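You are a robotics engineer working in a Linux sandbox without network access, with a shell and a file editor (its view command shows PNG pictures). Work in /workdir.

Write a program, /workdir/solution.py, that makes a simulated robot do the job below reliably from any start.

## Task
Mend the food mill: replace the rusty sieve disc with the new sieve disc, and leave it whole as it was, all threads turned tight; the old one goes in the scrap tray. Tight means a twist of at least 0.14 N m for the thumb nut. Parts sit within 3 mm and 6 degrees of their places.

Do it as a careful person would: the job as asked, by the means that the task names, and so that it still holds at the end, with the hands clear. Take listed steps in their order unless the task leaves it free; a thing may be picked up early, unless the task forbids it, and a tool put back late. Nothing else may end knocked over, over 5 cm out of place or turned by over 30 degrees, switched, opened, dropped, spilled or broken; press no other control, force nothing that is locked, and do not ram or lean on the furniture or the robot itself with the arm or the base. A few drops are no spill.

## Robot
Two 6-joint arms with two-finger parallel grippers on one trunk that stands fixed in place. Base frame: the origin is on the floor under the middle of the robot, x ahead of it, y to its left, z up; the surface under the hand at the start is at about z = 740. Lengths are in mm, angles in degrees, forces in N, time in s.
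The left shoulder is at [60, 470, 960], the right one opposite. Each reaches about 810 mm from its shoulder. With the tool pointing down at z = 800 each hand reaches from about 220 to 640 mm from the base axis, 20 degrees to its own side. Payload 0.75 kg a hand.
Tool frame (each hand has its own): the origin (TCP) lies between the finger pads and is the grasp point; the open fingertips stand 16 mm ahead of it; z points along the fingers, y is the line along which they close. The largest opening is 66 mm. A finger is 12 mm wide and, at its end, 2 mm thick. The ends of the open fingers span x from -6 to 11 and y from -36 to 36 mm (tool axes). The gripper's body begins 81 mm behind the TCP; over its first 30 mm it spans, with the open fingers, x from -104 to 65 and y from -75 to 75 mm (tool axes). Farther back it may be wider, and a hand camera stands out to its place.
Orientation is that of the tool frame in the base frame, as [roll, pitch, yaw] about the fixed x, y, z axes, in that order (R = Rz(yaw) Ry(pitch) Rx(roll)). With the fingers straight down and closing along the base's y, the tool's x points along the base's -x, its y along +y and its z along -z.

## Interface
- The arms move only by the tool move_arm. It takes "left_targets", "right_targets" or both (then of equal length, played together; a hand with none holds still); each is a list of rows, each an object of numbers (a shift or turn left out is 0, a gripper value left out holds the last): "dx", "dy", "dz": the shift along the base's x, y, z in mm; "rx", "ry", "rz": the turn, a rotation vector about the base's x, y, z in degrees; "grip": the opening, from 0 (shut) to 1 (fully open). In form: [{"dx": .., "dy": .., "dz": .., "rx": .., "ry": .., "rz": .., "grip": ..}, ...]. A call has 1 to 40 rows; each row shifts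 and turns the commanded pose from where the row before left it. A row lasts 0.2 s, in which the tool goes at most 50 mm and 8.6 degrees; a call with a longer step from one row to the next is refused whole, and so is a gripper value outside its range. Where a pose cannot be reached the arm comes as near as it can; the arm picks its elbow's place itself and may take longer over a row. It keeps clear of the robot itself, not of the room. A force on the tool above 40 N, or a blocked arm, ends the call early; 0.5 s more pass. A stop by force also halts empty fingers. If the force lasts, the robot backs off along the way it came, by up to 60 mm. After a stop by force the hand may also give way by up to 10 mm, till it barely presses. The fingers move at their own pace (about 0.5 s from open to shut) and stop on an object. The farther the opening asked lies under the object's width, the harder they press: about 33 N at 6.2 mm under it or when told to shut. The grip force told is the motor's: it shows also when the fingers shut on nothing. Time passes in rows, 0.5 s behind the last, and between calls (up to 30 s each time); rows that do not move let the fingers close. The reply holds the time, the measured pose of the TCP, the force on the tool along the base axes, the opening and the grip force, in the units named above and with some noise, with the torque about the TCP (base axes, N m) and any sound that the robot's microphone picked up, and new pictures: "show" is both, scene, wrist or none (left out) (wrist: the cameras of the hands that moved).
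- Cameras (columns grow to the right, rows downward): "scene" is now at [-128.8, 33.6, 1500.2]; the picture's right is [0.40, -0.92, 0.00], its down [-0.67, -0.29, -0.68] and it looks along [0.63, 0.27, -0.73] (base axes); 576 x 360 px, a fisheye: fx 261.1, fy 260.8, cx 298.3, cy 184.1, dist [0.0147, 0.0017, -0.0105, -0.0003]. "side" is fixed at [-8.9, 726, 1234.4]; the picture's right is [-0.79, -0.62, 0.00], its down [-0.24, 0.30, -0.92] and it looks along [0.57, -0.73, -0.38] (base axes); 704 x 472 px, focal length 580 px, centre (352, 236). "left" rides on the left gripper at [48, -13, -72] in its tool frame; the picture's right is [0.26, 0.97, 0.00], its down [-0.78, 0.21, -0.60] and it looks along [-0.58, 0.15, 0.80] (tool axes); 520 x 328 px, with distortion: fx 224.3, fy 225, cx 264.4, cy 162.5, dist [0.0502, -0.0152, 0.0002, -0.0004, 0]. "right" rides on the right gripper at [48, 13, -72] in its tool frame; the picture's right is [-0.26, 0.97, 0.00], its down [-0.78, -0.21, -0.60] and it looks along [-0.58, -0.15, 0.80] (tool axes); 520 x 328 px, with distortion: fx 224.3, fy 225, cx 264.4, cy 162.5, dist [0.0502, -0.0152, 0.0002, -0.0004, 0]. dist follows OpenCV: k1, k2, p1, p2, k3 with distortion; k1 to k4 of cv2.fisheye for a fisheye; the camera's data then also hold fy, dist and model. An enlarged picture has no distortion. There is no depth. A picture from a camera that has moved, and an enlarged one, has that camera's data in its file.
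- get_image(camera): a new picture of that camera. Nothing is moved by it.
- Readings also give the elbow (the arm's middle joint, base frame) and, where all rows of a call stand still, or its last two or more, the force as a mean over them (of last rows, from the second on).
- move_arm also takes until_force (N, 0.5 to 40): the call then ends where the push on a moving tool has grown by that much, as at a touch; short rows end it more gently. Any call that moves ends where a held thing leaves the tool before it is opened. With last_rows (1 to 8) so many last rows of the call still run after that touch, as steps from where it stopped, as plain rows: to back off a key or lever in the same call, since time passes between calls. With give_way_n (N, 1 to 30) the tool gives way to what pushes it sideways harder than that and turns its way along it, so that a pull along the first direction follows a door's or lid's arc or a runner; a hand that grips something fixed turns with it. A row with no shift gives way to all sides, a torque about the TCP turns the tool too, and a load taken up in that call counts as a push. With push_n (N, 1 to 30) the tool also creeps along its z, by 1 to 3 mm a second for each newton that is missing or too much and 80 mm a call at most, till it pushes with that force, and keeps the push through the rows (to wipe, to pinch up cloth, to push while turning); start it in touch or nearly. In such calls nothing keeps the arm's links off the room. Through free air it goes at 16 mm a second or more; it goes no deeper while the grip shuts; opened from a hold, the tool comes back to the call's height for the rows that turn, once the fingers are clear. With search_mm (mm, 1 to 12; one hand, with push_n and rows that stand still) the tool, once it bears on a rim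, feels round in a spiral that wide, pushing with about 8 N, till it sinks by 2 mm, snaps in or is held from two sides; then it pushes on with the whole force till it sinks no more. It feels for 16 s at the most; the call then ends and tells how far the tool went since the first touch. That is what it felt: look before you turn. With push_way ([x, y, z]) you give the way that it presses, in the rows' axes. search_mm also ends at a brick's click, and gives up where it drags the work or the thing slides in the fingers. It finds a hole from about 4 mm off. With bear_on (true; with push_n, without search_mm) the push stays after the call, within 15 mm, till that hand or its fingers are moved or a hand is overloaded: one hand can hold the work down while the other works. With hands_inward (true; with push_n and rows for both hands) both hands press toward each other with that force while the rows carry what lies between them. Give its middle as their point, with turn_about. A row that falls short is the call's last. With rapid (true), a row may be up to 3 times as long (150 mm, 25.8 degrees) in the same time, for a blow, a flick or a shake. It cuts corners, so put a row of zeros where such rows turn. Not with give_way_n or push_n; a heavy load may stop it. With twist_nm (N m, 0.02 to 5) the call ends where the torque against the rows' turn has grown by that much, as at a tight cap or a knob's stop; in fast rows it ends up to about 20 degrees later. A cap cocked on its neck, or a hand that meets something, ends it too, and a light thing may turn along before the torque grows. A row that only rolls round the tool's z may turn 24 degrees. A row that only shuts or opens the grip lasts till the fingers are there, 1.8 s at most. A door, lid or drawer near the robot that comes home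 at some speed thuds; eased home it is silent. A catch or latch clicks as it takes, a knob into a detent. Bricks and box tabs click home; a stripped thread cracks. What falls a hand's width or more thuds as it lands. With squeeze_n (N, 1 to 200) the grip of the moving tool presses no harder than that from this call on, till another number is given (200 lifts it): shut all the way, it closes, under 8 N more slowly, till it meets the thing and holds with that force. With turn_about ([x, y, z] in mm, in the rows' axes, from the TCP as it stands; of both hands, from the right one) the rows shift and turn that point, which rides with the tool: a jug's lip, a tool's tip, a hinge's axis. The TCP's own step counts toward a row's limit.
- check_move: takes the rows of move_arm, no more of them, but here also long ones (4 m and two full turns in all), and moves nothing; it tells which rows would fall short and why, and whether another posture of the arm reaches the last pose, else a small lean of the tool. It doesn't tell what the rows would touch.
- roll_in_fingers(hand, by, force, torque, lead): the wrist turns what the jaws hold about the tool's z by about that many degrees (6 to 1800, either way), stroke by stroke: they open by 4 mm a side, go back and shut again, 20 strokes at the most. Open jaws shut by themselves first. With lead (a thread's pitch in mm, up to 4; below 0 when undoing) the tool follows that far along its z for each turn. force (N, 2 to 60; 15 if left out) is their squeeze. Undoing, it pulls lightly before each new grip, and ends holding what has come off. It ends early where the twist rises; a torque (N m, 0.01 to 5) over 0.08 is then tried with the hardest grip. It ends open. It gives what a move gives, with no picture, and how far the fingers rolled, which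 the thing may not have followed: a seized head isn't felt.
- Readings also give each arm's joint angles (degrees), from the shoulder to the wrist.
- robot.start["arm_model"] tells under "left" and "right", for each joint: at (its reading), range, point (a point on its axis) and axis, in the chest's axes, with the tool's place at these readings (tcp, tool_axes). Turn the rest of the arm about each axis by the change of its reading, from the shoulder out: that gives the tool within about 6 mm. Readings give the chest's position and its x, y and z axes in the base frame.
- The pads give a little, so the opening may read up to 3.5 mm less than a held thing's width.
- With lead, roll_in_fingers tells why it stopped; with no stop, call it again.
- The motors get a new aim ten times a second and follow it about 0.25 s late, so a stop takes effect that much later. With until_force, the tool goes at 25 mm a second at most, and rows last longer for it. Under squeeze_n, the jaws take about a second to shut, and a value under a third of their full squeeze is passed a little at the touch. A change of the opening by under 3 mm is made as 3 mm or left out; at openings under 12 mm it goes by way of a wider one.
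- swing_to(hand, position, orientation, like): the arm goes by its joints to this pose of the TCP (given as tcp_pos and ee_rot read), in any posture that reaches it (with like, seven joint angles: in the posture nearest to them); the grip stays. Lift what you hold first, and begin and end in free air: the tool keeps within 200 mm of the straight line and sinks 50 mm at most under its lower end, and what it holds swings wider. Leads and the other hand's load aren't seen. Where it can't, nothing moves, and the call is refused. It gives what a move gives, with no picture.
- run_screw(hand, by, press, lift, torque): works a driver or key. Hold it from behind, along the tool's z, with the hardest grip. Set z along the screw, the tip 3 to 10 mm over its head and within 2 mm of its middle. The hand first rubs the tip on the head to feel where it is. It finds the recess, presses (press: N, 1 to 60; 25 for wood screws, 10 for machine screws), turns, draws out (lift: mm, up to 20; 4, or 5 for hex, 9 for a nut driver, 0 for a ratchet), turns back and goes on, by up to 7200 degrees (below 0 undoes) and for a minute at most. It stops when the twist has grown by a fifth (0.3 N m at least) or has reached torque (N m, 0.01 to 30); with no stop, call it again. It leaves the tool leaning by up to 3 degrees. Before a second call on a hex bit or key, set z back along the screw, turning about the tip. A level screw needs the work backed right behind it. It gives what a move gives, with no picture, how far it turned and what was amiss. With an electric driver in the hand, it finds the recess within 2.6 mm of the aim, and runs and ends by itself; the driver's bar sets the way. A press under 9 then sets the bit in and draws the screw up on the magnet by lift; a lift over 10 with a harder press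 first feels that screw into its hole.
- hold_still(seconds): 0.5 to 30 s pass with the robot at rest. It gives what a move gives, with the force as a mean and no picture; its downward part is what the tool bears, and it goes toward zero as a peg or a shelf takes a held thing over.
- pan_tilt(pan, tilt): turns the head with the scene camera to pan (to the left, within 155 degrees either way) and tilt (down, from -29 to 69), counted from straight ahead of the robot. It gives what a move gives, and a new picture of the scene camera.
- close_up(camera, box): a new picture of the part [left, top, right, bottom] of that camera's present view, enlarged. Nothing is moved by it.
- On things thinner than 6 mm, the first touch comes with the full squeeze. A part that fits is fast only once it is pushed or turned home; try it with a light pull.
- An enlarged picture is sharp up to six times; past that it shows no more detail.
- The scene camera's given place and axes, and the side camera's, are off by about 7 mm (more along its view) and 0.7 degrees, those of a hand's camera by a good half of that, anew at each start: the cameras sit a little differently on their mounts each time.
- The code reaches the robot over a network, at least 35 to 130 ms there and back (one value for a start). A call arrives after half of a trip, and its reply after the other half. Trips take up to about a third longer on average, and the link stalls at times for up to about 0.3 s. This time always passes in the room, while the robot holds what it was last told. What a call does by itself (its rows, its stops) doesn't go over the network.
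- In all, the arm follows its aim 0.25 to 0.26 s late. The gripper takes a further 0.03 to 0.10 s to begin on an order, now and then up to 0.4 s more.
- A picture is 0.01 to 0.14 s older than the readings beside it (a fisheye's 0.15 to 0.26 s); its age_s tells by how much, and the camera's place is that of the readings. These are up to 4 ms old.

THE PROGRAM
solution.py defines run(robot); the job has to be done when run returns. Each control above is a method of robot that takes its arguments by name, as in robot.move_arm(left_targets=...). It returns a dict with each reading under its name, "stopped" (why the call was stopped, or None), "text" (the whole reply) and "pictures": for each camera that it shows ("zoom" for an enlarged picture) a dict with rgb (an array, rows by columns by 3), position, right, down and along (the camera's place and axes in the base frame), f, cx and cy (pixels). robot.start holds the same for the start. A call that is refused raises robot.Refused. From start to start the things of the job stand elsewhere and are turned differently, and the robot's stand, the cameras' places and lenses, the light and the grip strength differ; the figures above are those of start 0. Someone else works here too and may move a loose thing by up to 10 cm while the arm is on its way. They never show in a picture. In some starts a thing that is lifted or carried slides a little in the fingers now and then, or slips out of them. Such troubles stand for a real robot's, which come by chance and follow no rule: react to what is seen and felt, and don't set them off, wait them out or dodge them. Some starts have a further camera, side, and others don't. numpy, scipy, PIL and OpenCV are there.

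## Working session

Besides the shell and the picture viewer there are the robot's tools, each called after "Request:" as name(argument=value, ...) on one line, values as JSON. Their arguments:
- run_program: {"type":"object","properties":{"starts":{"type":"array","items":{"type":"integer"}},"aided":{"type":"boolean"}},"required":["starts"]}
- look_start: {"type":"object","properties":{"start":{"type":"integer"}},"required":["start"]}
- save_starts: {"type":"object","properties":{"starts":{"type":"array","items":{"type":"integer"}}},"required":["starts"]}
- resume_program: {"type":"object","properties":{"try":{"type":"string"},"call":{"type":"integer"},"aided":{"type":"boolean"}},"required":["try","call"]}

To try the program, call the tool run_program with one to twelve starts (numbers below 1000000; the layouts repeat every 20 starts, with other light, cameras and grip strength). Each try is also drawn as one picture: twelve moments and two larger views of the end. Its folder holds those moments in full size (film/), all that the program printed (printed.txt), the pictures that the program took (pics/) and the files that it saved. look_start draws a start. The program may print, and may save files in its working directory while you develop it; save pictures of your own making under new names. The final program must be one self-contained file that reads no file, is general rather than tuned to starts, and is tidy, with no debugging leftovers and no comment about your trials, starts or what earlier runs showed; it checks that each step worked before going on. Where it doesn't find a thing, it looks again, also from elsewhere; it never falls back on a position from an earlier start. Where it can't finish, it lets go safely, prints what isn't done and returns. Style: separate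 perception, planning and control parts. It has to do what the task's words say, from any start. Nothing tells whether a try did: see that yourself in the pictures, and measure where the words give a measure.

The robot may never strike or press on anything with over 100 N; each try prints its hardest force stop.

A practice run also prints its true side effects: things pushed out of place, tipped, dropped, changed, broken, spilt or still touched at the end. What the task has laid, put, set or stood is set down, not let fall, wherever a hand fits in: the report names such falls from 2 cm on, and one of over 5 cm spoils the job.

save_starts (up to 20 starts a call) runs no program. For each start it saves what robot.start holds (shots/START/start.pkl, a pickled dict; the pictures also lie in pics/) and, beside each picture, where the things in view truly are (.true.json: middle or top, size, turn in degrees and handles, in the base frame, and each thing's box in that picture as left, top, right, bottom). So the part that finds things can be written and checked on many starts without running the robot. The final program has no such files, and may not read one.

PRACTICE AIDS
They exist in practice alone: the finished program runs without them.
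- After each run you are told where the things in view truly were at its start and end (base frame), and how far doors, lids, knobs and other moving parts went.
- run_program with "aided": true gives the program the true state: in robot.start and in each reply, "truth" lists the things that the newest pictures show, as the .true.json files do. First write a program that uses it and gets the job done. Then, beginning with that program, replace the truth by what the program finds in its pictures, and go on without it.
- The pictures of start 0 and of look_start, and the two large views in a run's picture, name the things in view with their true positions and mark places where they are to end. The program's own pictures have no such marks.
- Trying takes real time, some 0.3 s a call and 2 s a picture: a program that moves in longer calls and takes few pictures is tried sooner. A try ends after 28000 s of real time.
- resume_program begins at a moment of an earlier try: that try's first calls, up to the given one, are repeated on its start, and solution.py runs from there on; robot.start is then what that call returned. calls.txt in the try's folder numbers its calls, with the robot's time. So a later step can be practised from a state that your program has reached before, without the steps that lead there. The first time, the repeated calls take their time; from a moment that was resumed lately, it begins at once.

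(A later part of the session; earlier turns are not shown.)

```bash
cd /workdir; cat src/i_hand.py src/j_nut.py
```

```text
# =============================================================================
# Control: taking, leaving and seating parts
# =============================================================================

class Handler:
    """Moves parts between the mill and the bench, guided by the cameras."""

    def __init__(self, team, eyes, scene):
        self.team, self.eyes, self.scene = team, eyes, scene

    def hover_over(self, part):
        """How far over its grasp a hand can safely look at a part."""
        if part.in_mill:
            return max(HOVER, TIP + 22 - part.seat - part.grip)
        return max(HOVER + 15, way_out(self.scene, part))

    def locate(self, arm, part, shift):
        """Sees from where the hand is just where a part lies."""
        scene = self.scene
        if part.in_mill or part.astray:
            view = self.eyes.look(arm, scene.bowl.outline, 0)
            scene.follow_mill([view], shift)
            found = part.astray or scene.refit(part, [view], freedom(1.5, 8, 3, 4), least=0.25)
        else:
            found = scene.refit(part, [self.eyes.look(arm, part.outline, shift + 5)], freedom(shift, 6, 2))
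        if not found:
            raise Lost(part)

    def pick(self, arm, part, grasp, tip=np.eye(4)):
        """Takes a part and lifts it clear; the fingers may tip it as they shut."""
        def before(far):
            return drawn_back(standing(part) @ tip @ grasp, grasp, far)

        arm.focus = PAD
        self.team.travel(arm, arm.chain.posture(before(self.hover_over(part))))
        self.locate(arm, part, 8)
        arm.grip(opening_for(part, grasp))
        arm.slide(before(24), 15, across=1.5, height=3, angle=1.5)
        self.locate(arm, part, 3)
        arm.slide(before(8), 8, across=1.0, height=3, angle=1.0)
        least, most = (0.5, 8) if pinched(grasp) else (part.width - 4.5, part.width + 1.5)
        if arm.slide(before(0), 8) > 4 or not least < arm.grip(0) < most:
            raise Lost(part)
        arm.load, arm.grasp = part, grasp
        self.lift(arm)

    def lift(self, arm):
        """Draws the held part straight up, off the spindle or the bench; leaves it if it sticks."""
        part, start = arm.load, arm.tool
        height = max(way_out(self.scene, part), 5)
        for rise_to in np.linspace(min(9, height / 2), height, int(height / 25) + 2):
            arm.follow(arm.line(raised(start, rise_to), 6), free=False)
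            if arm.force[2] < -4:
                arm.lower(start, past=0)
                self.withdraw(arm, part)
                raise Stuck(part)
        self.feel_grip(arm)
        if part.in_mill and way_out(self.scene, part) > 5:
            arm.follow(straight(arm.chain, arm.q, way_out(self.scene, part) * UP))
        part.in_mill = part.astray = False

    def withdraw(self, arm, part):
        """Opens the fingers and takes them away from a part."""
        arm.load = None
        arm.grip(opening_for(part, arm.grasp))
        away = drawn_back(arm.tool, arm.grasp, self.hover_over(part)) - arm.tool
        arm.follow(straight(arm.chain, arm.q, away[:3, 3]))

    def feel_grip(self, arm):
        """Looks how the held part sits in the fingers."""
        view = self.eyes.look(arm, arm.load.outline, 15)
        return self.eyes.check_grip(arm, [view]) or self.eyes.check_grip(arm, [view], 2.0)

    def put_down(self, arm, at, into=None):
        """Sets the held part down at a pose, which may be inside some thing, and lets go."""
        part = arm.load
        self.team.travel(arm, arm.chain.posture(raised(at @ arm.grasp, HOVER)))
        self.feel_grip(arm)
        if into and not self.scene.refit(into, [self.eyes.look(arm, into.outline)], freedom(8, 4), least=0.25):
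            raise Lost(into)
        arm.focus = inverse(arm.grasp)[:3, 3]
        arm.slide(raised(at @ arm.grasp, 12), 10, across=2, height=3, angle=1)
        arm.lower(at @ arm.grasp)
        self.withdraw(arm, part)
        part.pose = pose((*part.pose[:2, 3], at[2, 3]), at[:3, :3])

    def align(self, arm, watcher, goal, height):
        """Brings the held part in line with the spindle, at a height over its seat."""
        part = arm.load
        for _ in range(4):
            views = [self.eyes.look(arm, np.vstack([self.scene.bowl.outline, part.outline]), 0)]
            views += [self.eyes.watch(watcher, part)] if watcher else []
            self.scene.follow_mill(views, 3)
            if not (self.eyes.check_grip(arm, views, 0.5) or self.eyes.check_grip(arm, views, 1.5)):
                raise Trouble(f"the {part.name} can't be seen in the fingers")
            arm.focus = carry(inverse(arm.grasp), (0, 0, part.bore))
            error = arm.error(goal(height))
            if np.linalg.norm(error[:2]) < 0.5 and np.linalg.norm(error[3:]) < 1.0:
                break
            arm.settle(goal(height), across=0.4, height=2.5, angle=0.6)
            if np.linalg.norm(error[:2]) < 1.5 and np.linalg.norm(error[3:]) < 2.0:
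                break

    def thread_on(self, arm):
        """Lowers the held part over the spindle onto its seat."""
        part = arm.load

        def goal(height):
            return raised(self.scene.seat(part), height) @ arm.grasp

        self.team.travel(arm, arm.chain.posture(goal(lift_for(part))))
        self.feel_grip(arm)
        gates, setbacks = list(part.gates), 0
        arm.slide(goal(lift_for(part)), 10, across=1.5, height=3, angle=1.5)
        height, watcher = lift_for(part), self.eyes.post(arm)
        while True:
            self.align(arm, watcher, goal, height)
            gates = [gate for gate in gates if gate + 8 < height]
            stop = gates[0] + 5 if gates else part.rest
            part.in_mill = stop < part.gates[0]
            left = arm.lower(goal(stop), past=0 if gates else 6)
            if left < 3 and not gates:
                return
            setbacks += left >= 3
            if setbacks > 6:
                raise Trouble(f"the {part.name} doesn't go onto its seat")
            height = stop + left + (6 if left >= 3 else 0)
            if left >= 3:
                arm.follow(arm.line(goal(height), 6), free=False)

    def swing_crank(self, twist):
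        """Turns the crank back by a twist, or some of it: the fingers shut gently round where its knob belongs."""
        scene, crank = self.scene, self.scene.crank
        goal = scene.seat(crank) @ upright(0, 0, 0, twist - np.clip(twist, -14, 14))
        space = self.team.things(crank)
        for arm in self.team.nearest_first(goal[:3, 3]):
            tools = [goal @ grasp_at(KNOB, azimuth, tilt) for azimuth in (0, 180) for tilt in (0, 15, -15, 30)]
            tools = [tool for tool in tools
                     if ease(arm.chain, tool, raised(tool, 35)) > 0 and space.room(hand_at(tool, OPEN)) > 3]
            if tools:
                arm.focus = PAD
                self.team.travel(arm, arm.chain.posture(raised(tools[0], 35)))
                arm.grip(OPEN)
                arm.slide(tools[0], 8, across=0.6, height=3, angle=1.5)
                arm.grip(KNOB_WIDTH, 3)
                arm.grip(KNOB_WIDTH + SPARE)
                arm.follow(straight(arm.chain, arm.q, 35 * UP))
                return
        raise Trouble("the crank's knob is out of reach")


class NutDriver:
    """Turns the thumb nut stroke by stroke, bearing down on it so that the mill stays put."""

    PITCH = 1.0
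    PRESS = 7.0                         # N; more where the nut is tight
    TIGHT = 0.28                        # N m

    def __init__(self, team, eyes, scene):
        self.team, self.eyes, self.scene, self.nut = team, eyes, scene, scene.nut
        self.arm = self.tilt = self.azimuths = None
        self.tight = False

    def plan(self):
        """Chooses the arm, and the sweep of its strokes."""
        top = raised(self.scene.seat(self.nut), self.nut.rest)
        options = [(*stroke_range(arm.chain, top), arm) for arm in self.team.nearest_first(top[:3, 3])]
        options = [option for option in options if option[1]]
        if not options:
            raise Trouble("no arm can turn the thumb nut")
        self.tilt, self.azimuths, self.arm = max(options, key=lambda option: len(option[1]) // 4 - option[0])

    def tool_at(self, azimuth):
        return stroke_pose(self.nut.pose, azimuth, self.tilt)

    @property
    def azimuth(self):
        middle = np.mean(self.azimuths)
        return middle + wrap(azimuth_of(-self.arm.tool[:3, 0]) - middle)

    def measure(self, shift=4):
        """Sees from the hand where the mill is; gives the nut's height over its seat."""
        scene, nut = self.scene, self.nut
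        view = self.eyes.look(self.arm, scene.bowl.outline, 0)
        scene.follow_mill([view], shift)
        nut.pose = raised(scene.seat(nut), scene.off_seat(nut)[1])
        if not scene.refit(nut, [view], np.diag([0.4, 0.4, shift, 0, 0, 0])[:3], least=0.25):
            raise Lost(nut)
        return scene.off_seat(nut)[1]

    def approach(self, azimuth):
        """Brings the open fingers round the nut."""
        arm = self.arm
        arm.focus = np.zeros(3)
        self.team.travel(arm, posture_over(arm.chain, self.tool_at(azimuth), 35))
        self.measure(8)
        arm.grip(self.nut.width + 12)
        arm.slide(raised(self.tool_at(azimuth), 15), 10, across=1.0, height=3, angle=1.0)
        arm.slide(self.tool_at(azimuth), 8, across=1.0, height=2, angle=1.0)

    def grasp(self, azimuth, firm):
        """Centres the fingers on the nut, shuts them and bears down."""
        arm = self.arm
        arm.settle(self.tool_at(azimuth), across=0.5, height=1.2, angle=0.6)
        if abs(arm.grip(0, 30) - self.nut.width + 1) > 2.5:
            raise Lost(self.nut)
        arm.press(self.PRESS + 5 * firm)

    def turn_to(self, azimuth, step=23.0, **options):
        """Turns the hand, as it stands, about the spindle; False if the twist stopped it."""
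        arm, path = self.arm, [self.arm.q]
        way, hub = azimuth - self.azimuth, pose(carry(arm.tool, (0, 0, PAD[2])))
        for by in np.linspace(0, way, int(abs(way) / step) + 2)[1:]:
            path.append(arm.chain.true_joints(hub @ upright(0, 0, 0, by) @ inverse(hub) @ arm.tool, path[-1])
                        if self.tilt else arm.q - by * np.eye(6)[5])
            if path[-1] is None:
                raise Trouble("the arm can't follow the thumb nut round")
        done = arm.follow(path[1:], free=False, **options)
        if not done and "torque" not in str(arm.reply["stopped"]):
            self.let_go()
            self.leave()
            raise Lost(self.scene.bowl)
        return done

    def stroke(self, end, **options):
        """Turns the nut briskly; False if the twist stopped it."""
        return self.turn_to((self.azimuth + end) / 2, **options) and self.turn_to(end, **options)

    def let_go(self):
        self.arm.relax()
        self.arm.grip(self.nut.width + 12)

    def leave(self):
        self.arm.follow(straight(self.arm.chain, self.arm.q, 35 * UP))

    def unscrew(self):
        """Undoes the nut until it rises no more."""
        self.plan()
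        self.tight = False
        start, end = self.azimuths[0], self.azimuths[-1]
        rise = self.PITCH * (end - start) / 360
        self.approach(start)
        heights = [self.measure()]
        while len(heights) < 3 or heights[-1] < 0.7 * self.nut.rest or heights[-1] - heights[-3] > 1.2 * rise:
            if len(heights) * rise > 2.5 * self.nut.rest:
                raise Trouble("the thumb nut doesn't come loose")
            firm = heights[-1] < 1.2 and heights[-1] - heights[0] < 0.5
            self.grasp(start, firm)
            if firm:
                self.turn_to(start + 40, 4)
            self.stroke(end)
            self.let_go()
            self.turn_to(start)
            heights.append(self.measure())
        self.leave()

    def creep(self, end):
        """Turns the nut on by little steps, while the fingers stay in place on it; True once it is tight."""
        arm, lowest, twists = self.arm, self.arm.tool[2, 3] - 4, [0.0]
        while self.azimuth > end and arm.tool[2, 3] > lowest and len(twists) < 60:
            self.turn_to(self.azimuth - (2 if twists[-1] > self.TIGHT else 4 if twists[-1] > 0.1 else 12), 6)
            twists.append(arm.torque[2])
            if min(twists[-2:]) > self.TIGHT:
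                return True
        return False

    def screw_on(self):
        """Runs the nut down its thread and turns it tight."""
        self.plan()
        start, end = self.azimuths[-1], self.azimuths[0]
        drop = self.PITCH * (start - end) / 360
        self.approach(start)
        checked = tight = False
        for _ in range(int(2.5 * self.nut.rest / drop)):
            careful = self.measure() < drop + 0.8 or checked
            self.grasp(start, careful)
            tight = careful and self.creep(end)
            checked = not careful and not self.stroke(end, twist_nm=0.2)
            self.let_go()
            if tight:
                break
            self.turn_to(start)
        self.tight = tight and self.measure() < 1.5
        self.leave()
```

```bash
cd /workdir; cat src/k_job.py src/l_run.py
```

```text
# =============================================================================
# The job
# =============================================================================

class Job:
    """The steps of mending the mill. What is due follows from where the things are."""

    MOST_STEPS = 70
    MOST_FAULTS = 4
    MOST_MISHAPS = 10
    MOST_REBUILDS = 2       # on account of a paddle that has crept round

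    def __init__(self, robot):
        self.robot, self.scene = robot, Scene()
        self.team = Team(robot, self.scene)
        self.eyes = Eyes(robot, self.team, self.scene)
        self.handler = Handler(self.team, self.eyes, self.scene)
        self.driver = NutDriver(self.team, self.eyes, self.scene)
        self.surveyed = self.scrapped = self.checked = self.upset = False
        self.rebuilds = 0

    def due(self):
        """The steps that are left, in their order: (words, function, arguments)."""
        scene = self.scene
        mended = self.scrapped and not scene.old.in_mill
        steps = [(self.upset, "empty the hands", self.empty_hands), (not self.surveyed, "find the things", self.survey)]
        steps += [(thing.missing, f"find the {thing.name}", self.recover, thing) for thing in scene.things]
        steps += [(part.astray, f"take the {part.name} out of the bowl", self.rescue, part) for part in scene.parts]
        steps += [(scene.old.in_mill and part.in_mill, f"take off the {part.name}", self.remove, part)
                  for part in scene.parts[:1:-1]]
        steps += [(not mended, "put the rusty disc in the scrap tray", self.scrap)]
        steps += [(not (mended and scene.seated(part)) or self.team.holder(part),
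                   f"put on the {part.name}", self.install, part) for part in scene.parts[1:]]
        steps += [(not self.driver.tight, "turn the thumb nut tight", self.tighten),
                  (not self.checked, "check the mill", self.check)]
        return [step[1:] for step in steps if step[0]]

    def mend(self):
        """Does what is due until nothing is. What moves or slips is looked for and taken up again."""
        faults = 0
        for _ in range(self.MOST_STEPS):
            if not self.due():
                return self.team.rest()
            _, step, *things = self.due()[0]
            try:
                step(*things)
            except Lost as lost:
                lost.thing.missing = True
                lost.thing.mishaps += 3 if isinstance(lost, Stuck) else 1
                if lost.thing.mishaps > self.MOST_MISHAPS:
                    raise
            except (Trouble, self.robot.Refused):
                faults += 1
                if faults == self.MOST_FAULTS:
                    raise
                self.upset = True
                for thing in (self.scene.bowl, *things):
                    thing.missing = self.surveyed
        raise Trouble("too much went wrong")

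    def survey(self):
        self.eyes.survey()
        self.surveyed = True

    def take(self, part, choose):
        """The arm that holds a part; if none does, the one that a function chooses picks it up."""
        if self.team.holder(part):
            return self.team.holder(part)
        for _ in range(6):
            if lean_of(part.pose) < UPRIGHT:
                arm, grasp = choose(part)
                self.handler.pick(arm, part, grasp)
                return arm
            if not self.set_up(part):
                break
        raise Trouble(f"the {part.name} has fallen so that it can't be set up")

    def set_up(self, part):
        """Takes a fallen part out of the bowl, or turns it toward upright; False if no hand can."""
        arms = {arm.chain: arm for arm in self.team.nearest_first(part.pose[:3, 3]) if not arm.load}
        plan = righting(list(arms), self.scene, self.team.things(part), part)
        if not plan:
            return False
        chain, at, grasp, place = plan
        self.handler.pick(arms[chain], part, grasp, inverse(part.pose) @ at)
        self.handler.put_down(arms[chain], place)
        if not self.eyes.inspect(part):
            raise Lost(part)
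        return True

    def easiest(self, part, first=None):
        """An arm and a grasp for an upright part; with little room round the hand only if need be."""
        arms, space = sorted(self.team.arms, key=lambda arm: arm is not first), self.team.things(part)
        for needed, arm in itertools.product((2.0, 1.0, -SLACK), arms):
            options = grasps_for(arm.chain, space, part, standing(part), way_out(self.scene, part), needed)
            if options:
                return arm, options[0][1]
        raise Trouble(f"the {part.name} is out of reach")

    def for_seat(self, part, at):
        """An arm and a grasp that take a part at a pose and also seat it, or None."""
        for arm in self.team.arms:
            grasp = grasp_for_seat(arm.chain, self.team.things(part), self.scene, part, at)
            if grasp is not None:
                return arm, grasp

    def lay_aside(self, arm, near, suits=lambda at: True):
        part = arm.load
        at = next(filter(suits, places_for(arm.chain, self.scene, self.team.things(), part, arm.grasp, near)), None)
        if at is None:
            raise Trouble(f"there is no room for the {part.name}")
        self.handler.put_down(arm, at)

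    def remove(self, part):
        """Takes the topmost part off the spindle and lays it beside the mill."""
        if part is self.scene.nut:
            self.driver.unscrew()
        arm = self.take(part, lambda part: self.easiest(part, self.driver.arm if part is self.scene.nut else None))
        self.lay_aside(arm, self.scene.bowl.pose[:3, 3] + (0, 200 * np.sign(arm.chain.shoulder[1]), 0))

    def scrap(self):
        """Puts the rusty disc in the tray; it goes by way of the bench if it has to change hands."""
        scene, team, old = self.scene, self.team, self.scene.old
        bearer = team.nearest_first(scene.tray.pose[:3, 3])[0]
        arm = self.take(old, lambda part: self.easiest(part, bearer))
        space = team.things()
        value, at = max(((worth(arm.chain, space, old, at, arm.grasp, HOVER), at)
                         for at in alike_poses(old, raised(scene.tray.pose, TRAY_FLOOR))), key=lambda entry: entry[0])
        if value < 0:
            other = team.other(arm)
            self.lay_aside(arm, MIDWAY, lambda at: np.linalg.norm((at[:3, 3] - other.chain.shoulder)[:2]) < 660
                           and grasps_for(other.chain, space, old, at, HOVER))
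            return team.retire(arm)
        self.handler.put_down(arm, at, scene.tray)
        self.handler.locate(arm, old, 5)
        self.scrapped = np.abs(carry(inverse(scene.tray.pose), old.pose[:3, 3])).max() < 20

    def install(self, part):
        """Puts a part on the spindle; first somewhere else, if the hand that can take it can't seat it."""
        scene = self.scene
        if self.uncover(part):
            return
        arm = self.take(part, lambda part: self.for_seat(part, standing(part)) or self.easiest(part))
        value, at = best_seat(arm.chain, self.team.things(), scene, part, arm.grasp, -SLACK)
        if value < 0:
            return self.lay_aside(arm, MIDWAY, lambda at: self.for_seat(part, at))
        part.yaw_in_mill = yaw_of(inverse(scene.bowl.pose) @ at)
        self.handler.thread_on(arm)
        self.handler.withdraw(arm, part)
        self.handler.locate(arm, part, 3)

    def tighten(self):
        """Screws the nut on; one that doesn't get tight on its seat is taken off again."""
        self.driver.screw_on()
        if not self.driver.tight:
            self.remove(self.scene.nut)

    def check(self):
        """Looks the mill over. A crank that the nut has dragged along is turned back, and the nut tried again."""
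        scene = self.scene
        for _ in range(14):
            views = self.eyes.confirm(scene.bowl)
            scene.crank.pose, _ = scene.fit_on_spindle(scene.crank, views)
            twist = scene.off_seat(scene.crank)[3]
            if abs(twist) < 3:
                break
            self.driver.tight = False
            self.handler.swing_crank(twist)
        for part in (scene.bridge, scene.crank, scene.nut):
            if not scene.refit(part, views, freedom(1.5, 6, 0, 4), least=0.25):
                raise Lost(part)
        at, support = scene.fit_on_spindle(scene.paddle, views)
        if support > 0.3 and self.rebuilds < self.MOST_REBUILDS:
            scene.paddle.pose = at
            self.rebuilds += not scene.seated(scene.paddle)
        self.checked = self.driver.tight and all(map(scene.seated, scene.parts[1:]))

    def uncover(self, part):
        """Takes off the topmost part that lies over this one; False if there is none."""
        above = [other for other in self.scene.parts if other.in_mill and other.seat > part.seat]
        if above:
            self.remove(above[-1])
        return bool(above)

    def recover(self, thing):
        """Finds a thing again. A part that is nowhere to be seen may lie in the bowl, under the others."""
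        self.clear_hands()
        if not thing.seat:
            self.eyes.confirm(thing)
        elif not self.eyes.find(thing):
            thing.pose = None
            if not self.uncover(self.scene.old):
                raise Trouble(f"the {thing.name} is nowhere to be seen")
            return
        thing.missing = False

    def rescue(self, part):
        """Gets a part out of the bowl, or else takes off what is in the way."""
        if not self.set_up(part):
            part.missing = True
            if not self.uncover(self.scene.old):
                raise Trouble(f"the {part.name} has fallen so that it can't be taken")

    def clear_hands(self):
        """Takes the hands, with what they hold, away from whatever they are near."""
        for arm in self.team.arms:
            if self.team.things().room(arm.bodies(arm.tool)) < 15:
                arm.relax()
                if arm.load:
                    self.handler.lift(arm)
                else:
                    arm.grip(max(arm.opening, self.scene.bridge.width + 10))
                    arm.follow(straight(arm.chain, arm.q, HOVER * UP))

    def empty_hands(self):
        """Sets down what the hands hold, and takes them away."""
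        self.clear_hands()
        for arm in self.team.arms:
            if arm.load:
                self.lay_aside(arm, arm.tool[:3, 3])
        self.team.rest()
        self.upset = False


def run(robot):
    job = Job(robot)
    try:
        job.mend()
    except (Trouble, robot.Refused) as trouble:
        left = [words for words, *_ in job.due()] or ["take the hands to their rest"]
        print(f"Stopped: {trouble}. Not done: {'; '.join(left)}.")
        try:
            job.empty_hands()
        except (Trouble, robot.Refused) as further:
            print(f"The hands could not be cleared: {further}.")
```

```bash
cd /workdir; cat src/*.py > solution.py; python -m py_compile solution.py; python -m pyflakes solution.py 2>&1 | head; awk 'length>120{print FILENAME": "FNR}' src/*.py; python - <<'E'
import ast,re
s=open('solution.py').read()
t=ast.parse(s)
names=set()
for n in ast.walk(t):
    if isinstance(n,(ast.FunctionDef,ast.ClassDef)): names.add(n.name)
    if isinstance(n,ast.Assign):
        for x in n.targets:
            for y in ast.walk(x):
                if isinstance(y,ast.Name) and y.id.isupper(): names.add(y.id)
                if isinstance(y,ast.Attribute): names.add(y.attr)
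for n in sorted(names):
    c=len(re.findall(r'\b'+n+r'\b',s))
    if c<2: print('unused',n)
E
grep -n "print(" solution.py; grep -n -i -E "start [0-9]|run [0-9]|trial|debug|TODO" solution.py; cat dev/m_multi.py; cat dev/sm.py
```

```text
python3.13: No module named pyflakes
2596:        print(f"Stopped: {trouble}. Not done: {'; '.join(left)}.")
2600:            print(f"The hands could not be cleared: {further}.")
def run(robot):
    now=robot.start['clock']
    def when(c): return float(open('/workdir/runs/%s/calls.txt'%c[0]).read().split('\n')[c[1]-1].split()[1])
    c=min(RESUME,key=lambda c:abs(when(c)-now)); print('resumed',c,now,when(c))
    robot=Robot(robot); job=JOB[0]=restore(robot,*c[:2])
    guarded(lambda: stepwise(job,c[2]))
import re,glob,sys,collections
for f in sorted(glob.glob('/workdir/runs/%s_*/log.txt'%sys.argv[1])):
    picks=collections.Counter(); al=collections.Counter(); ex=[]; cur=None; tilt=0; weak=[]; last=0; nopost=0; slid=[]; L=open(f).read().split('\n'); bad=[]
    for i,l in enumerate(L):
        m=re.search(r' pick\(\w+, (.*?),',l)
        if m: cur=m[1][:3]; picks[cur]+=1
        if ' align(' in l: al[cur]+=1; nopost+=', None,' in l
        m=re.match(r' *(\d+) +!! (\w+) (\w+) \[(.*)\]',l)
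        if m and (m[1]!=last): last=m[1]; ex.append('%s:%s:%s:%s'%(m[1],m[2],m[3],m[4].replace(' is not where it was','')[4:40]))
        m=re.match(r' *(\d+) +(STOP|SHORT|SOUND) (.*)',l)
        if m: ex.append('%s:%s'%(m[1],'torque' if 'torque grew' in l else 'left' if 'left the tool' in l else m[3][:90]))
        m=re.search(r'bowl \[.*?\] y\S+ t(\d+)',l)
        if m: tilt=max(tilt,int(m[1]))
        m=re.match(r' *(\d+) +refit\((.*?),.*-> True s([\d.]+) d\[(.*?)\]',l)
        if m:
            d=[float(x) for x in m[4].split()]
            if float(m[3])<0.42: weak.append('%s:%s:%s'%(m[1],m[2][:6],m[3]))
            if m[2] not in('food mill','scrap tray') and (max(map(abs,d[:3]))>4.5 or max(map(abs,d[3:5]))>6): slid.append('%s:%s'%(m[1],m[2][:6]))
        m=re.match(r' *(\d+) +settle.*-> ([\d.]+)',l)
        if m and float(m[2])>3.5: bad.append(m[1])
    print(f.split('/')[3],'picks',dict(picks),'aligns',dict(al),'nopost',nopost,'tilt',tilt,'\n   ',ex,'\n    weak',weak[:8],'slid',slid[:10],'unsettled',bad[:8])
```

Request:
run_program(starts=[108,109,110,111,112,113,114,115])

```text
start 108: the program ran to its end; ended at 1489 s after 809 calls; force stops 0; side effects: none; picture: runs/063_start108/film.png
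truly, at the start (base frame, mm): food mill bowl middle [366.0, -112.0, 821.0], turned -82.0 degrees; sieve disc middle [295.0, -369.0, 753.0], turned -27.0 degrees; mill paddle middle [370.0, -170.0, 821.0], turned -82.0 degrees; mill bridge middle [368.0, -158.0, 843.0], turned -82.0 degrees; mill crank middle [353.0, -183.0, 883.0], turned -122.0 degrees; thumb nut middle [368.0, -158.0, 894.0], turned -82.0 degrees; rusty sieve disc middle [368.0, -158.0, 786.0], turned -82.0 degrees; scrap tray top [475.0, 195.0, 744.0], turned -90.0 degrees; scrap tray middle [475.0, 195.0, 752.0], turned -90.0 degrees
truly, at the end (base frame, mm): food mill bowl middle [367.0, -111.0, 821.0], turned -82.0 degrees; sieve disc middle [370.0, -157.0, 786.0], turned -10.0 degrees; mill paddle middle [372.0, -169.0, 821.0], turned -81.0 degrees; mill bridge middle [369.0, -157.0, 843.0], turned -82.0 degrees; mill crank middle [355.0, -182.0, 883.0], turned -121.0 degrees; thumb nut middle [370.0, -158.0, 894.0], turned -33.0 degrees; rusty sieve disc middle [477.0, 195.0, 757.0], turned -45.0 degrees; scrap tray top [475.0, 195.0, 744.0], turned -90.0 degrees; scrap tray middle [475.0, 195.0, 752.0], turned -90.0 degrees

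start 109: the program ran to its end; ended at 1648 s after 875 calls; force stops 0; side effects: none; picture: runs/063_start109/film.png
truly, at the start (base frame, mm): food mill bowl middle [413.0, 56.0, 821.0], turned -91.0 degrees; sieve disc middle [423.0, -216.0, 753.0], turned 178.0 degrees; mill paddle middle [408.0, -2.0, 821.0], turned -91.0 degrees; mill bridge middle [408.0, 9.0, 843.0], turned -91.0 degrees; mill crank middle [390.0, -12.0, 883.0], turned -131.0 degrees; thumb nut middle [408.0, 9.0, 894.0], turned -91.0 degrees; rusty sieve disc middle [408.0, 9.0, 786.0], turned -91.0 degrees; scrap tray top [425.0, 295.0, 744.0], turned -90.0 degrees; scrap tray middle [425.0, 295.0, 752.0], turned -90.0 degrees; leaflet middle [664.0, 68.0, 873.0], turned -85.0 degrees
truly, at the end (base frame, mm): food mill bowl middle [398.0, 37.0, 821.0], turned -98.0 degrees; sieve disc middle [388.0, -8.0, 786.0], turned -92.0 degrees; mill paddle middle [387.0, -19.0, 821.0], turned -95.0 degrees; mill bridge middle [388.0, -8.0, 843.0], turned -98.0 degrees; mill crank middle [367.0, -27.0, 883.0], turned -139.0 degrees; thumb nut middle [388.0, -8.0, 894.0], turned 164.0 degrees; rusty sieve disc middle [426.0, 295.0, 757.0], turned 141.0 degrees; scrap tray top [425.0, 295.0, 744.0], turned -90.0 degrees; scrap tray middle [425.0, 295.0, 752.0], turned -90.0 degrees

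start 110: the program ran to its end; ended at 1483 s after 810 calls; force stops 0; side effects: none; picture: runs/063_start110/film.png
truly, at the start (base frame, mm): food mill bowl middle [419.0, -95.0, 821.0], turned -130.0 degrees; sieve disc middle [506.0, -428.0, 753.0], turned -37.0 degrees; mill paddle middle [379.0, -137.0, 821.0], turned -130.0 degrees; mill bridge middle [386.0, -128.0, 843.0], turned -130.0 degrees; mill crank middle [358.0, -133.0, 883.0], turned -169.0 degrees; thumb nut middle [386.0, -128.0, 894.0], turned -130.0 degrees; rusty sieve disc middle [386.0, -128.0, 786.0], turned -130.0 degrees; scrap tray top [525.0, 195.0, 744.0], turned -90.0 degrees; scrap tray middle [525.0, 195.0, 752.0], turned -90.0 degrees
truly, at the end (base frame, mm): food mill bowl middle [419.0, -94.0, 821.0], turned -130.0 degrees; sieve disc middle [386.0, -127.0, 786.0], turned -10.0 degrees; mill paddle middle [379.0, -136.0, 821.0], turned -128.0 degrees; mill bridge middle [387.0, -126.0, 843.0], turned -130.0 degrees; mill crank middle [358.0, -133.0, 883.0], turned -170.0 degrees; thumb nut middle [386.0, -127.0, 894.0], turned 31.0 degrees; rusty sieve disc middle [528.0, 193.0, 757.0], turned 171.0 degrees; scrap tray top [525.0, 195.0, 744.0], turned -90.0 degrees; scrap tray middle [525.0, 195.0, 752.0], turned -90.0 degrees

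start 111: the program ran to its end; ended at 1436 s after 797 calls; force stops 0; side effects: none; picture: runs/063_start111/film.png
truly, at the start (base frame, mm): food mill bowl middle [352.0, -77.0, 821.0], turned -41.0 degrees; sieve disc middle [502.0, -418.0, 753.0], turned 37.0 degrees; mill paddle middle [394.0, -118.0, 821.0], turned -41.0 degrees; mill bridge middle [385.0, -110.0, 843.0], turned -41.0 degrees; mill crank middle [389.0, -138.0, 883.0], turned -81.0 degrees; thumb nut middle [385.0, -110.0, 894.0], turned -41.0 degrees; rusty sieve disc middle [385.0, -110.0, 786.0], turned -41.0 degrees; scrap tray top [525.0, 195.0, 744.0], turned -90.0 degrees; scrap tray middle [525.0, 195.0, 752.0], turned -90.0 degrees
truly, at the end (base frame, mm): food mill bowl middle [355.0, -80.0, 821.0], turned -45.0 degrees; sieve disc middle [385.0, -116.0, 786.0], turned 92.0 degrees; mill paddle middle [393.0, -124.0, 821.0], turned -46.0 degrees; mill bridge middle [384.0, -116.0, 843.0], turned -45.0 degrees; mill crank middle [387.0, -145.0, 883.0], turned -86.0 degrees; thumb nut middle [385.0, -116.0, 894.0], turned -24.0 degrees; rusty sieve disc middle [528.0, 193.0, 757.0], turned 71.0 degrees; scrap tray top [525.0, 195.0, 744.0], turned -90.0 degrees; scrap tray middle [525.0, 195.0, 752.0], turned -90.0 degrees

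start 112: the program ran to its end; ended at 1422 s after 760 calls; force stops 0; side effects: none; picture: runs/063_start112/film.png
truly, at the start (base frame, mm): food mill bowl middle [342.0, -88.0, 821.0], turned -76.0 degrees; sieve disc middle [408.0, -370.0, 753.0], turned 19.0 degrees; mill paddle middle [352.0, -145.0, 821.0], turned -76.0 degrees; mill bridge middle [349.0, -134.0, 843.0], turned -76.0 degrees; mill crank middle [337.0, -159.0, 883.0], turned -116.0 degrees; thumb nut middle [349.0, -134.0, 894.0], turned -76.0 degrees; rusty sieve disc middle [349.0, -134.0, 786.0], turned -76.0 degrees; scrap tray top [425.0, 195.0, 744.0], turned -90.0 degrees; scrap tray middle [425.0, 195.0, 752.0], turned -90.0 degrees; leaflet middle [659.0, -171.0, 873.0], turned -88.0 degrees
truly, at the end (base frame, mm): food mill bowl middle [344.0, -86.0, 821.0], turned -76.0 degrees; sieve disc middle [352.0, -132.0, 786.0], turned 33.0 degrees; mill paddle middle [356.0, -143.0, 821.0], turned -76.0 degrees; mill bridge middle [352.0, -132.0, 843.0], turned -76.0 degrees; mill crank middle [341.0, -158.0, 883.0], turned -114.0 degrees; thumb nut middle [352.0, -132.0, 894.0], turned -59.0 degrees; rusty sieve disc middle [426.0, 194.0, 757.0], turned 126.0 degrees; scrap tray top [425.0, 195.0, 744.0], turned -90.0 degrees; scrap tray middle [425.0, 195.0, 752.0], turned -90.0 degrees

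start 113: the program ran to its end; ended at 1503 s after 799 calls; force stops 0; side effects: none; picture: runs/063_start113/film.png
truly, at the start (base frame, mm): food mill bowl middle [421.0, -58.0, 821.0], turned -93.0 degrees; sieve disc middle [334.0, -361.0, 753.0], turned -35.0 degrees; mill paddle middle [414.0, -116.0, 821.0], turned -93.0 degrees; mill bridge middle [415.0, -104.0, 843.0], turned -93.0 degrees; mill crank middle [395.0, -125.0, 883.0], turned -133.0 degrees; thumb nut middle [415.0, -104.0, 894.0], turned -93.0 degrees; rusty sieve disc middle [415.0, -104.0, 786.0], turned -93.0 degrees; scrap tray top [425.0, 195.0, 744.0], turned -90.0 degrees; scrap tray middle [425.0, 195.0, 752.0], turned -90.0 degrees; leaflet middle [676.0, -83.0, 873.0], turned -88.0 degrees
truly, at the end (base frame, mm): food mill bowl middle [418.0, -67.0, 821.0], turned -98.0 degrees; sieve disc middle [408.0, -112.0, 786.0], turned -167.0 degrees; mill paddle middle [406.0, -124.0, 821.0], turned -98.0 degrees; mill bridge middle [407.0, -113.0, 843.0], turned -98.0 degrees; mill crank middle [387.0, -132.0, 883.0], turned -137.0 degrees; thumb nut middle [407.0, -113.0, 894.0], turned -88.0 degrees; rusty sieve disc middle [427.0, 192.0, 757.0], turned -52.0 degrees; scrap tray top [425.0, 195.0, 744.0], turned -90.0 degrees; scrap tray middle [425.0, 195.0, 752.0], turned -90.0 degrees

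start 114: the program ran to its end; ended at 2549 s after 1434 calls; force stops 0; side effects: none; picture: runs/063_start114/film.png
truly, at the start (base frame, mm): food mill bowl middle [437.0, -36.0, 821.0], turned -104.0 degrees; sieve disc middle [412.0, -328.0, 753.0], turned -178.0 degrees; mill paddle middle [419.0, -91.0, 821.0], turned -104.0 degrees; mill bridge middle [422.0, -80.0, 843.0], turned -104.0 degrees; mill crank middle [399.0, -97.0, 883.0], turned -143.0 degrees; thumb nut middle [422.0, -80.0, 894.0], turned -104.0 degrees; rusty sieve disc middle [422.0, -80.0, 786.0], turned -104.0 degrees; scrap tray top [475.0, 245.0, 744.0], turned -90.0 degrees; scrap tray middle [475.0, 245.0, 752.0], turned -90.0 degrees; leaflet middle [714.0, -39.0, 873.0], turned -99.0 degrees
truly, at the end (base frame, mm): food mill bowl middle [419.0, -54.0, 821.0], turned -109.0 degrees; sieve disc middle [400.0, -96.0, 786.0], turned -68.0 degrees; mill paddle middle [396.0, -107.0, 821.0], turned -110.0 degrees; mill bridge middle [400.0, -96.0, 843.0], turned -108.0 degrees; mill crank middle [376.0, -112.0, 883.0], turned -147.0 degrees; thumb nut middle [400.0, -97.0, 894.0], turned -49.0 degrees; rusty sieve disc middle [477.0, 243.0, 757.0], turned -21.0 degrees; scrap tray top [475.0, 245.0, 744.0], turned -90.0 degrees; scrap tray middle [475.0, 245.0, 752.0], turned -90.0 degrees

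start 115: the program ran to its end; ended at 1685 s after 927 calls; force stops 0; side effects: none; picture: runs/063_start115/film.png
truly, at the start (base frame, mm): food mill bowl middle [364.0, -107.0, 821.0], turned -88.0 degrees; sieve disc middle [301.0, -398.0, 753.0], turned -35.0 degrees; mill paddle middle [363.0, -166.0, 821.0], turned -88.0 degrees; mill bridge middle [362.0, -154.0, 843.0], turned -88.0 degrees; mill crank middle [345.0, -177.0, 883.0], turned -127.0 degrees; thumb nut middle [362.0, -154.0, 894.0], turned -88.0 degrees; rusty sieve disc middle [362.0, -154.0, 786.0], turned -88.0 degrees; scrap tray top [475.0, 195.0, 744.0], turned -90.0 degrees; scrap tray middle [475.0, 195.0, 752.0], turned -90.0 degrees; leaflet middle [628.0, -137.0, 873.0], turned -94.0 degrees
truly, at the end (base frame, mm): food mill bowl middle [363.0, -110.0, 821.0], turned -90.0 degrees; sieve disc middle [360.0, -156.0, 786.0], turned 174.0 degrees; mill paddle middle [360.0, -168.0, 821.0], turned -87.0 degrees; mill bridge middle [359.0, -157.0, 843.0], turned -90.0 degrees; mill crank middle [341.0, -178.0, 883.0], turned -130.0 degrees; thumb nut middle [359.0, -156.0, 894.0], turned 36.0 degrees; rusty sieve disc middle [480.0, 193.0, 757.0], turned 40.0 degrees; scrap tray top [475.0, 195.0, 744.0], turned -90.0 degrees; scrap tray middle [475.0, 195.0, 752.0], turned -90.0 degrees
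```

```bash
cd /workdir; cp -r src src_bak_063; cp solution.py /workdir/dev/final_063.py; for s in 108 109 110 111 112 113 114 115; do echo "$s: $(cat runs/063_start$s/printed.txt | head -5)"; done; ls runs/063_start114; grep -n -i -E "stopp|left the tool|thud|crack" runs/063_start114/calls.txt | head -20; head -3 runs/063_start114/calls.txt
```

```text
108: 
109: 
110: 
111: 
112: 
113: 
114: 
115: 
calls.txt
film
film.png
pics
printed.txt
solution.py
1 1.8 s swing_to
2 3.4 s swing_to
3 4.6 s pan_tilt
```

View /workdir/runs/063_start114/film.png

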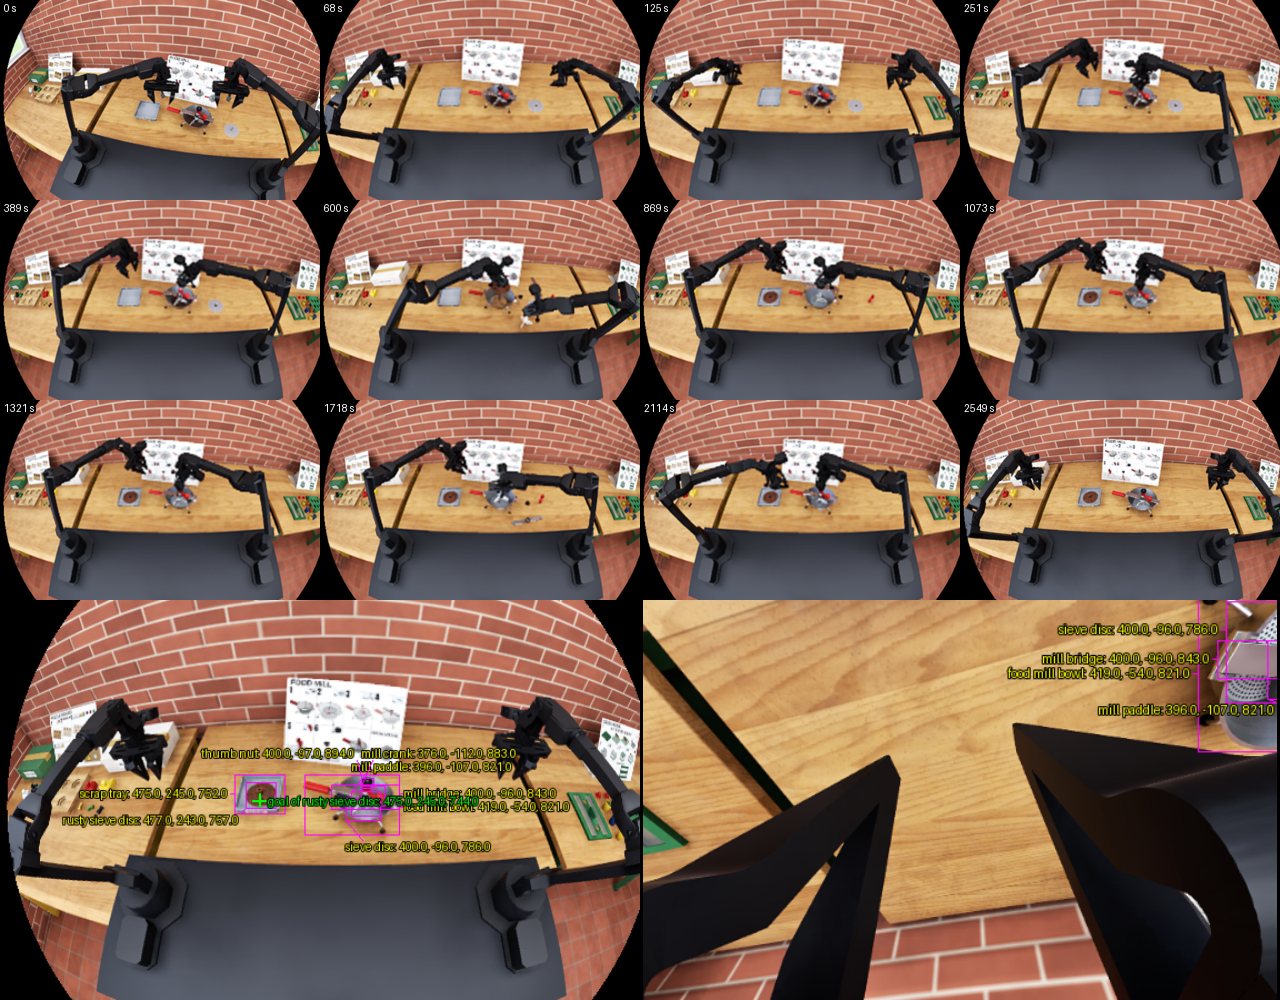

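```bash
cd /workdir; sed -n 730,800p runs/063_start114/calls.txt | cut -c1-100; ls runs/063_start114/pics | wc -l; ls runs/063_start114/pics | sed -n 380,440p | tr '\n' ' '
```

```text
730 1315.5 s move_arm
731 1315.7 s close_up
732 1316.6 s move_arm
733 1318.6 s move_arm
734 1320.6 s move_arm
735 1320.7 s close_up
736 1321.7 s move_arm
737 1322.9 s move_arm
738 1326.5 s move_arm
739 1329.3 s move_arm
740 1332.1 s move_arm
741 1333.0 s move_arm
742 1333.9 s move_arm
743 1338.3 s move_arm
744 1338.4 s close_up
745 1340.1 s move_arm
746 1341.7 s move_arm
747 1343.2 s move_arm
748 1344.8 s move_arm
749 1346.4 s move_arm
750 1348.0 s move_arm
751 1349.5 s move_arm
752 1350.7 s move_arm
753 1353.6 s move_arm
754 1356.6 s move_arm
755 1357.4 s move_arm
756 1358.4 s move_arm
757 1362.8 s move_arm
758 1362.9 s close_up
759 1364.5 s move_arm
760 1366.1 s move_arm
761 1367.1 s move_arm
762 1368.3 s move_arm
763 1371.3 s move_arm
764 1374.3 s move_arm
765 1375.1 s move_arm
766 1376.0 s move_arm
767 1380.4 s move_arm
768 1380.5 s close_up
769 1382.2 s move_arm
770 1383.8 s move_arm
771 1385.3 s move_arm
772 1386.8 s move_arm
773 1388.0 s move_arm
774 1391.0 s move_arm
775 1394.0 s move_arm
776 1394.8 s move_arm
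777 1395.7 s move_arm
778 1400.1 s move_arm
779 1400.2 s close_up
780 1401.9 s move_arm
781 1403.6 s move_arm
782 1405.2 s move_arm
783 1406.7 s move_arm
784 1408.3 s move_arm
785 1409.9 s move_arm
786 1410.9 s move_arm
787 1412.1 s move_arm
788 1415.0 s move_arm
789 1418.0 s move_arm
790 1418.8 s move_arm
791 1419.8 s move_arm
792 1424.2 s move_arm
793 1424.3 s close_up
794 1426.0 s move_arm
795 1427.6 s move_arm
796 1429.2 s move_arm
797 1430.8 s move_arm
798 1432.3 s move_arm
799 1433.3 s move_arm
800 1434.5 s move_arm
490
588_zoom.png 593_zoom.json 593_zoom.png 594_zoom.json 594_zoom.png 607_zoom.json 607_zoom.png 609_zoom.json 609_zoom.png 612_zoom.json 612_zoom.png 620_zoom.json 620_zoom.png 623_zoom.json 623_zoom.png 625_zoom.json 625_zoom.png 626_zoom.json 626_zoom.png 633_zoom.json 633_zoom.png 634_zoom.json 634_zoom.png 642_zoom.json 642_zoom.png 644_zoom.json 644_zoom.png 650_zoom.json 650_zoom.png 665_zoom.json 665_zoom.png 674_zoom.json 674_zoom.png 685_zoom.json 685_zoom.png 698_zoom.json 698_zoom.png 708_zoom.json 708_zoom.png 720_zoom.json 720_zoom.png 765_zoom.json 765_zoom.png 768_zoom.json 768_zoom.png 770_zoom.json 770_zoom.png 782_zoom.json 782_zoom.png 784_zoom.json 784_zoom.png 786_zoom.json 786_zoom.png 791_zoom.json 791_zoom.png 800_zoom.json 800_zoom.png 814_zoom.json 814_zoom.png 824_zoom.json 824_zoom.png 
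```

```bash
cd /workdir; python - <<'E'
L=[l.split() for l in open('runs/063_start114/calls.txt')]
print(' '.join('%s:%s'%(l[0],l[1]) for l in L[560:760] if l[3]!='move_arm'))
import cv2,numpy as np
ims=[cv2.resize(cv2.imread('runs/063_start114/pics/%s_zoom.png'%n),(640,404)) for n in (720,765,768,770)]
cv2.imwrite('/tmp/m.png',np.vstack([np.hstack(ims[:2]),np.hstack(ims[2:])]))
E
```

```text
562:999.8 570:1013.3 572:1019.2 574:1020.9 575:1021.0 582:1030.0 583:1030.1 591:1040.9 593:1047.1 599:1055.7 613:1079.7 622:1095.7 633:1115.4 645:1136.8 655:1154.9 667:1175.7 710:1254.5 713:1263.5 715:1268.0 727:1301.5 729:1306.7 731:1315.7 735:1320.7 744:1338.4 758:1362.9
```

View /tmp/m.png

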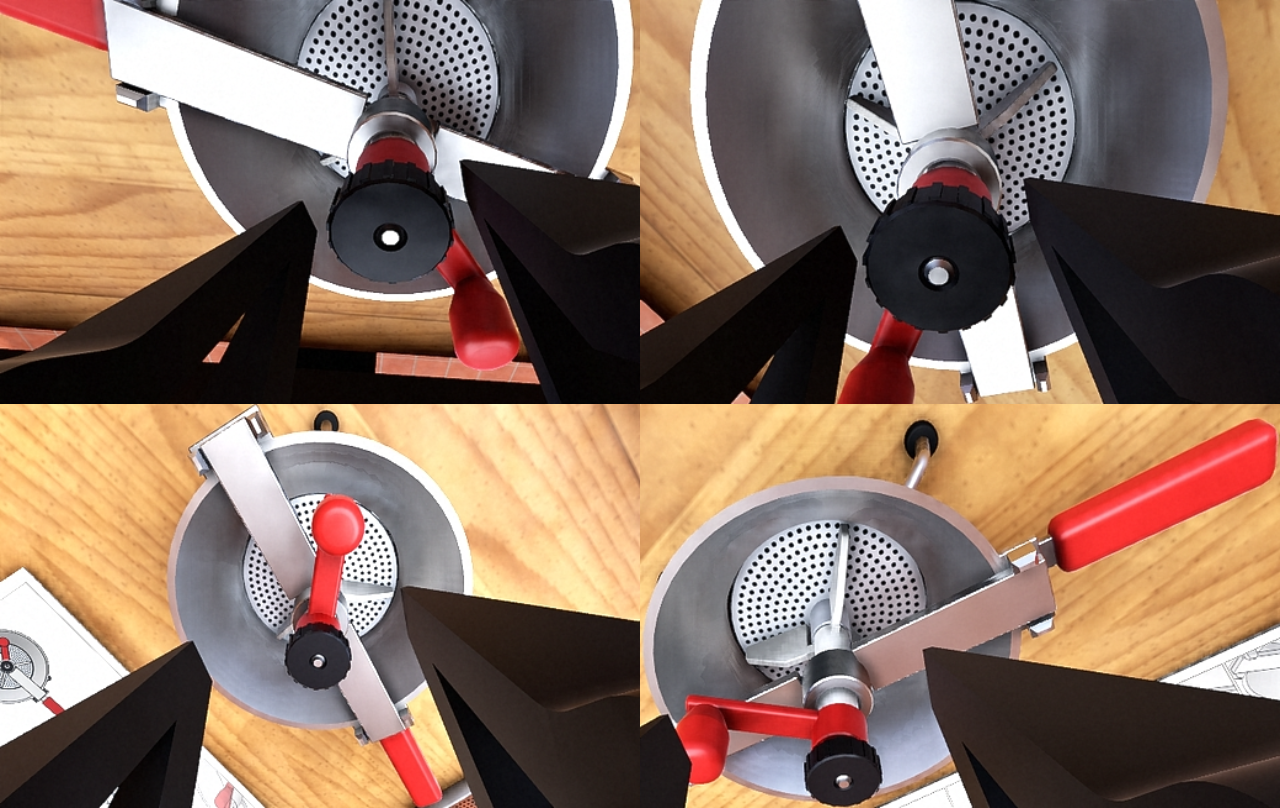

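```bash
cd /workdir; cat > solution.py <<'E'
def run(robot):
    robot.get_image(camera="scene")
E
```

```text
(no output)
```

Request:
resume_program(try="063_start114", call=715, aided=true)

```text
start 114: the program ran to its end; ended at 1268 s after 1 calls; force stops 0; side effects: none; picture: runs/064_start114/film.png
truly, at the start (base frame, mm): food mill bowl middle [437.0, -36.0, 821.0], turned -104.0 degrees; sieve disc middle [412.0, -328.0, 753.0], turned -178.0 degrees; mill paddle middle [419.0, -91.0, 821.0], turned -104.0 degrees; mill bridge middle [422.0, -80.0, 843.0], turned -104.0 degrees; mill crank middle [399.0, -97.0, 883.0], turned -143.0 degrees; thumb nut middle [422.0, -80.0, 894.0], turned -104.0 degrees; rusty sieve disc middle [422.0, -80.0, 786.0], turned -104.0 degrees; scrap tray top [475.0, 245.0, 744.0], turned -90.0 degrees; scrap tray middle [475.0, 245.0, 752.0], turned -90.0 degrees; leaflet middle [714.0, -39.0, 873.0], turned -99.0 degrees
truly, at the end (base frame, mm): food mill bowl middle [435.0, -38.0, 821.0], turned -105.0 degrees; sieve disc middle [420.0, -81.0, 786.0], turned -64.0 degrees; mill paddle middle [416.0, -92.0, 821.0], turned -111.0 degrees; mill bridge middle [420.0, -81.0, 843.0], turned -105.0 degrees; mill crank middle [397.0, -100.0, 883.0], turned -141.0 degrees; thumb nut middle [419.0, -82.0, 894.0], turned -177.0 degrees; rusty sieve disc middle [477.0, 243.0, 757.0], turned -21.0 degrees; scrap tray top [475.0, 245.0, 744.0], turned -90.0 degrees; scrap tray middle [475.0, 245.0, 752.0], turned -90.0 degrees; leaflet middle [714.0, -39.0, 873.0], turned -99.0 degrees
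```

```bash
cd /workdir; cat src/*.py > solution.py
```

```text
(no output)
```

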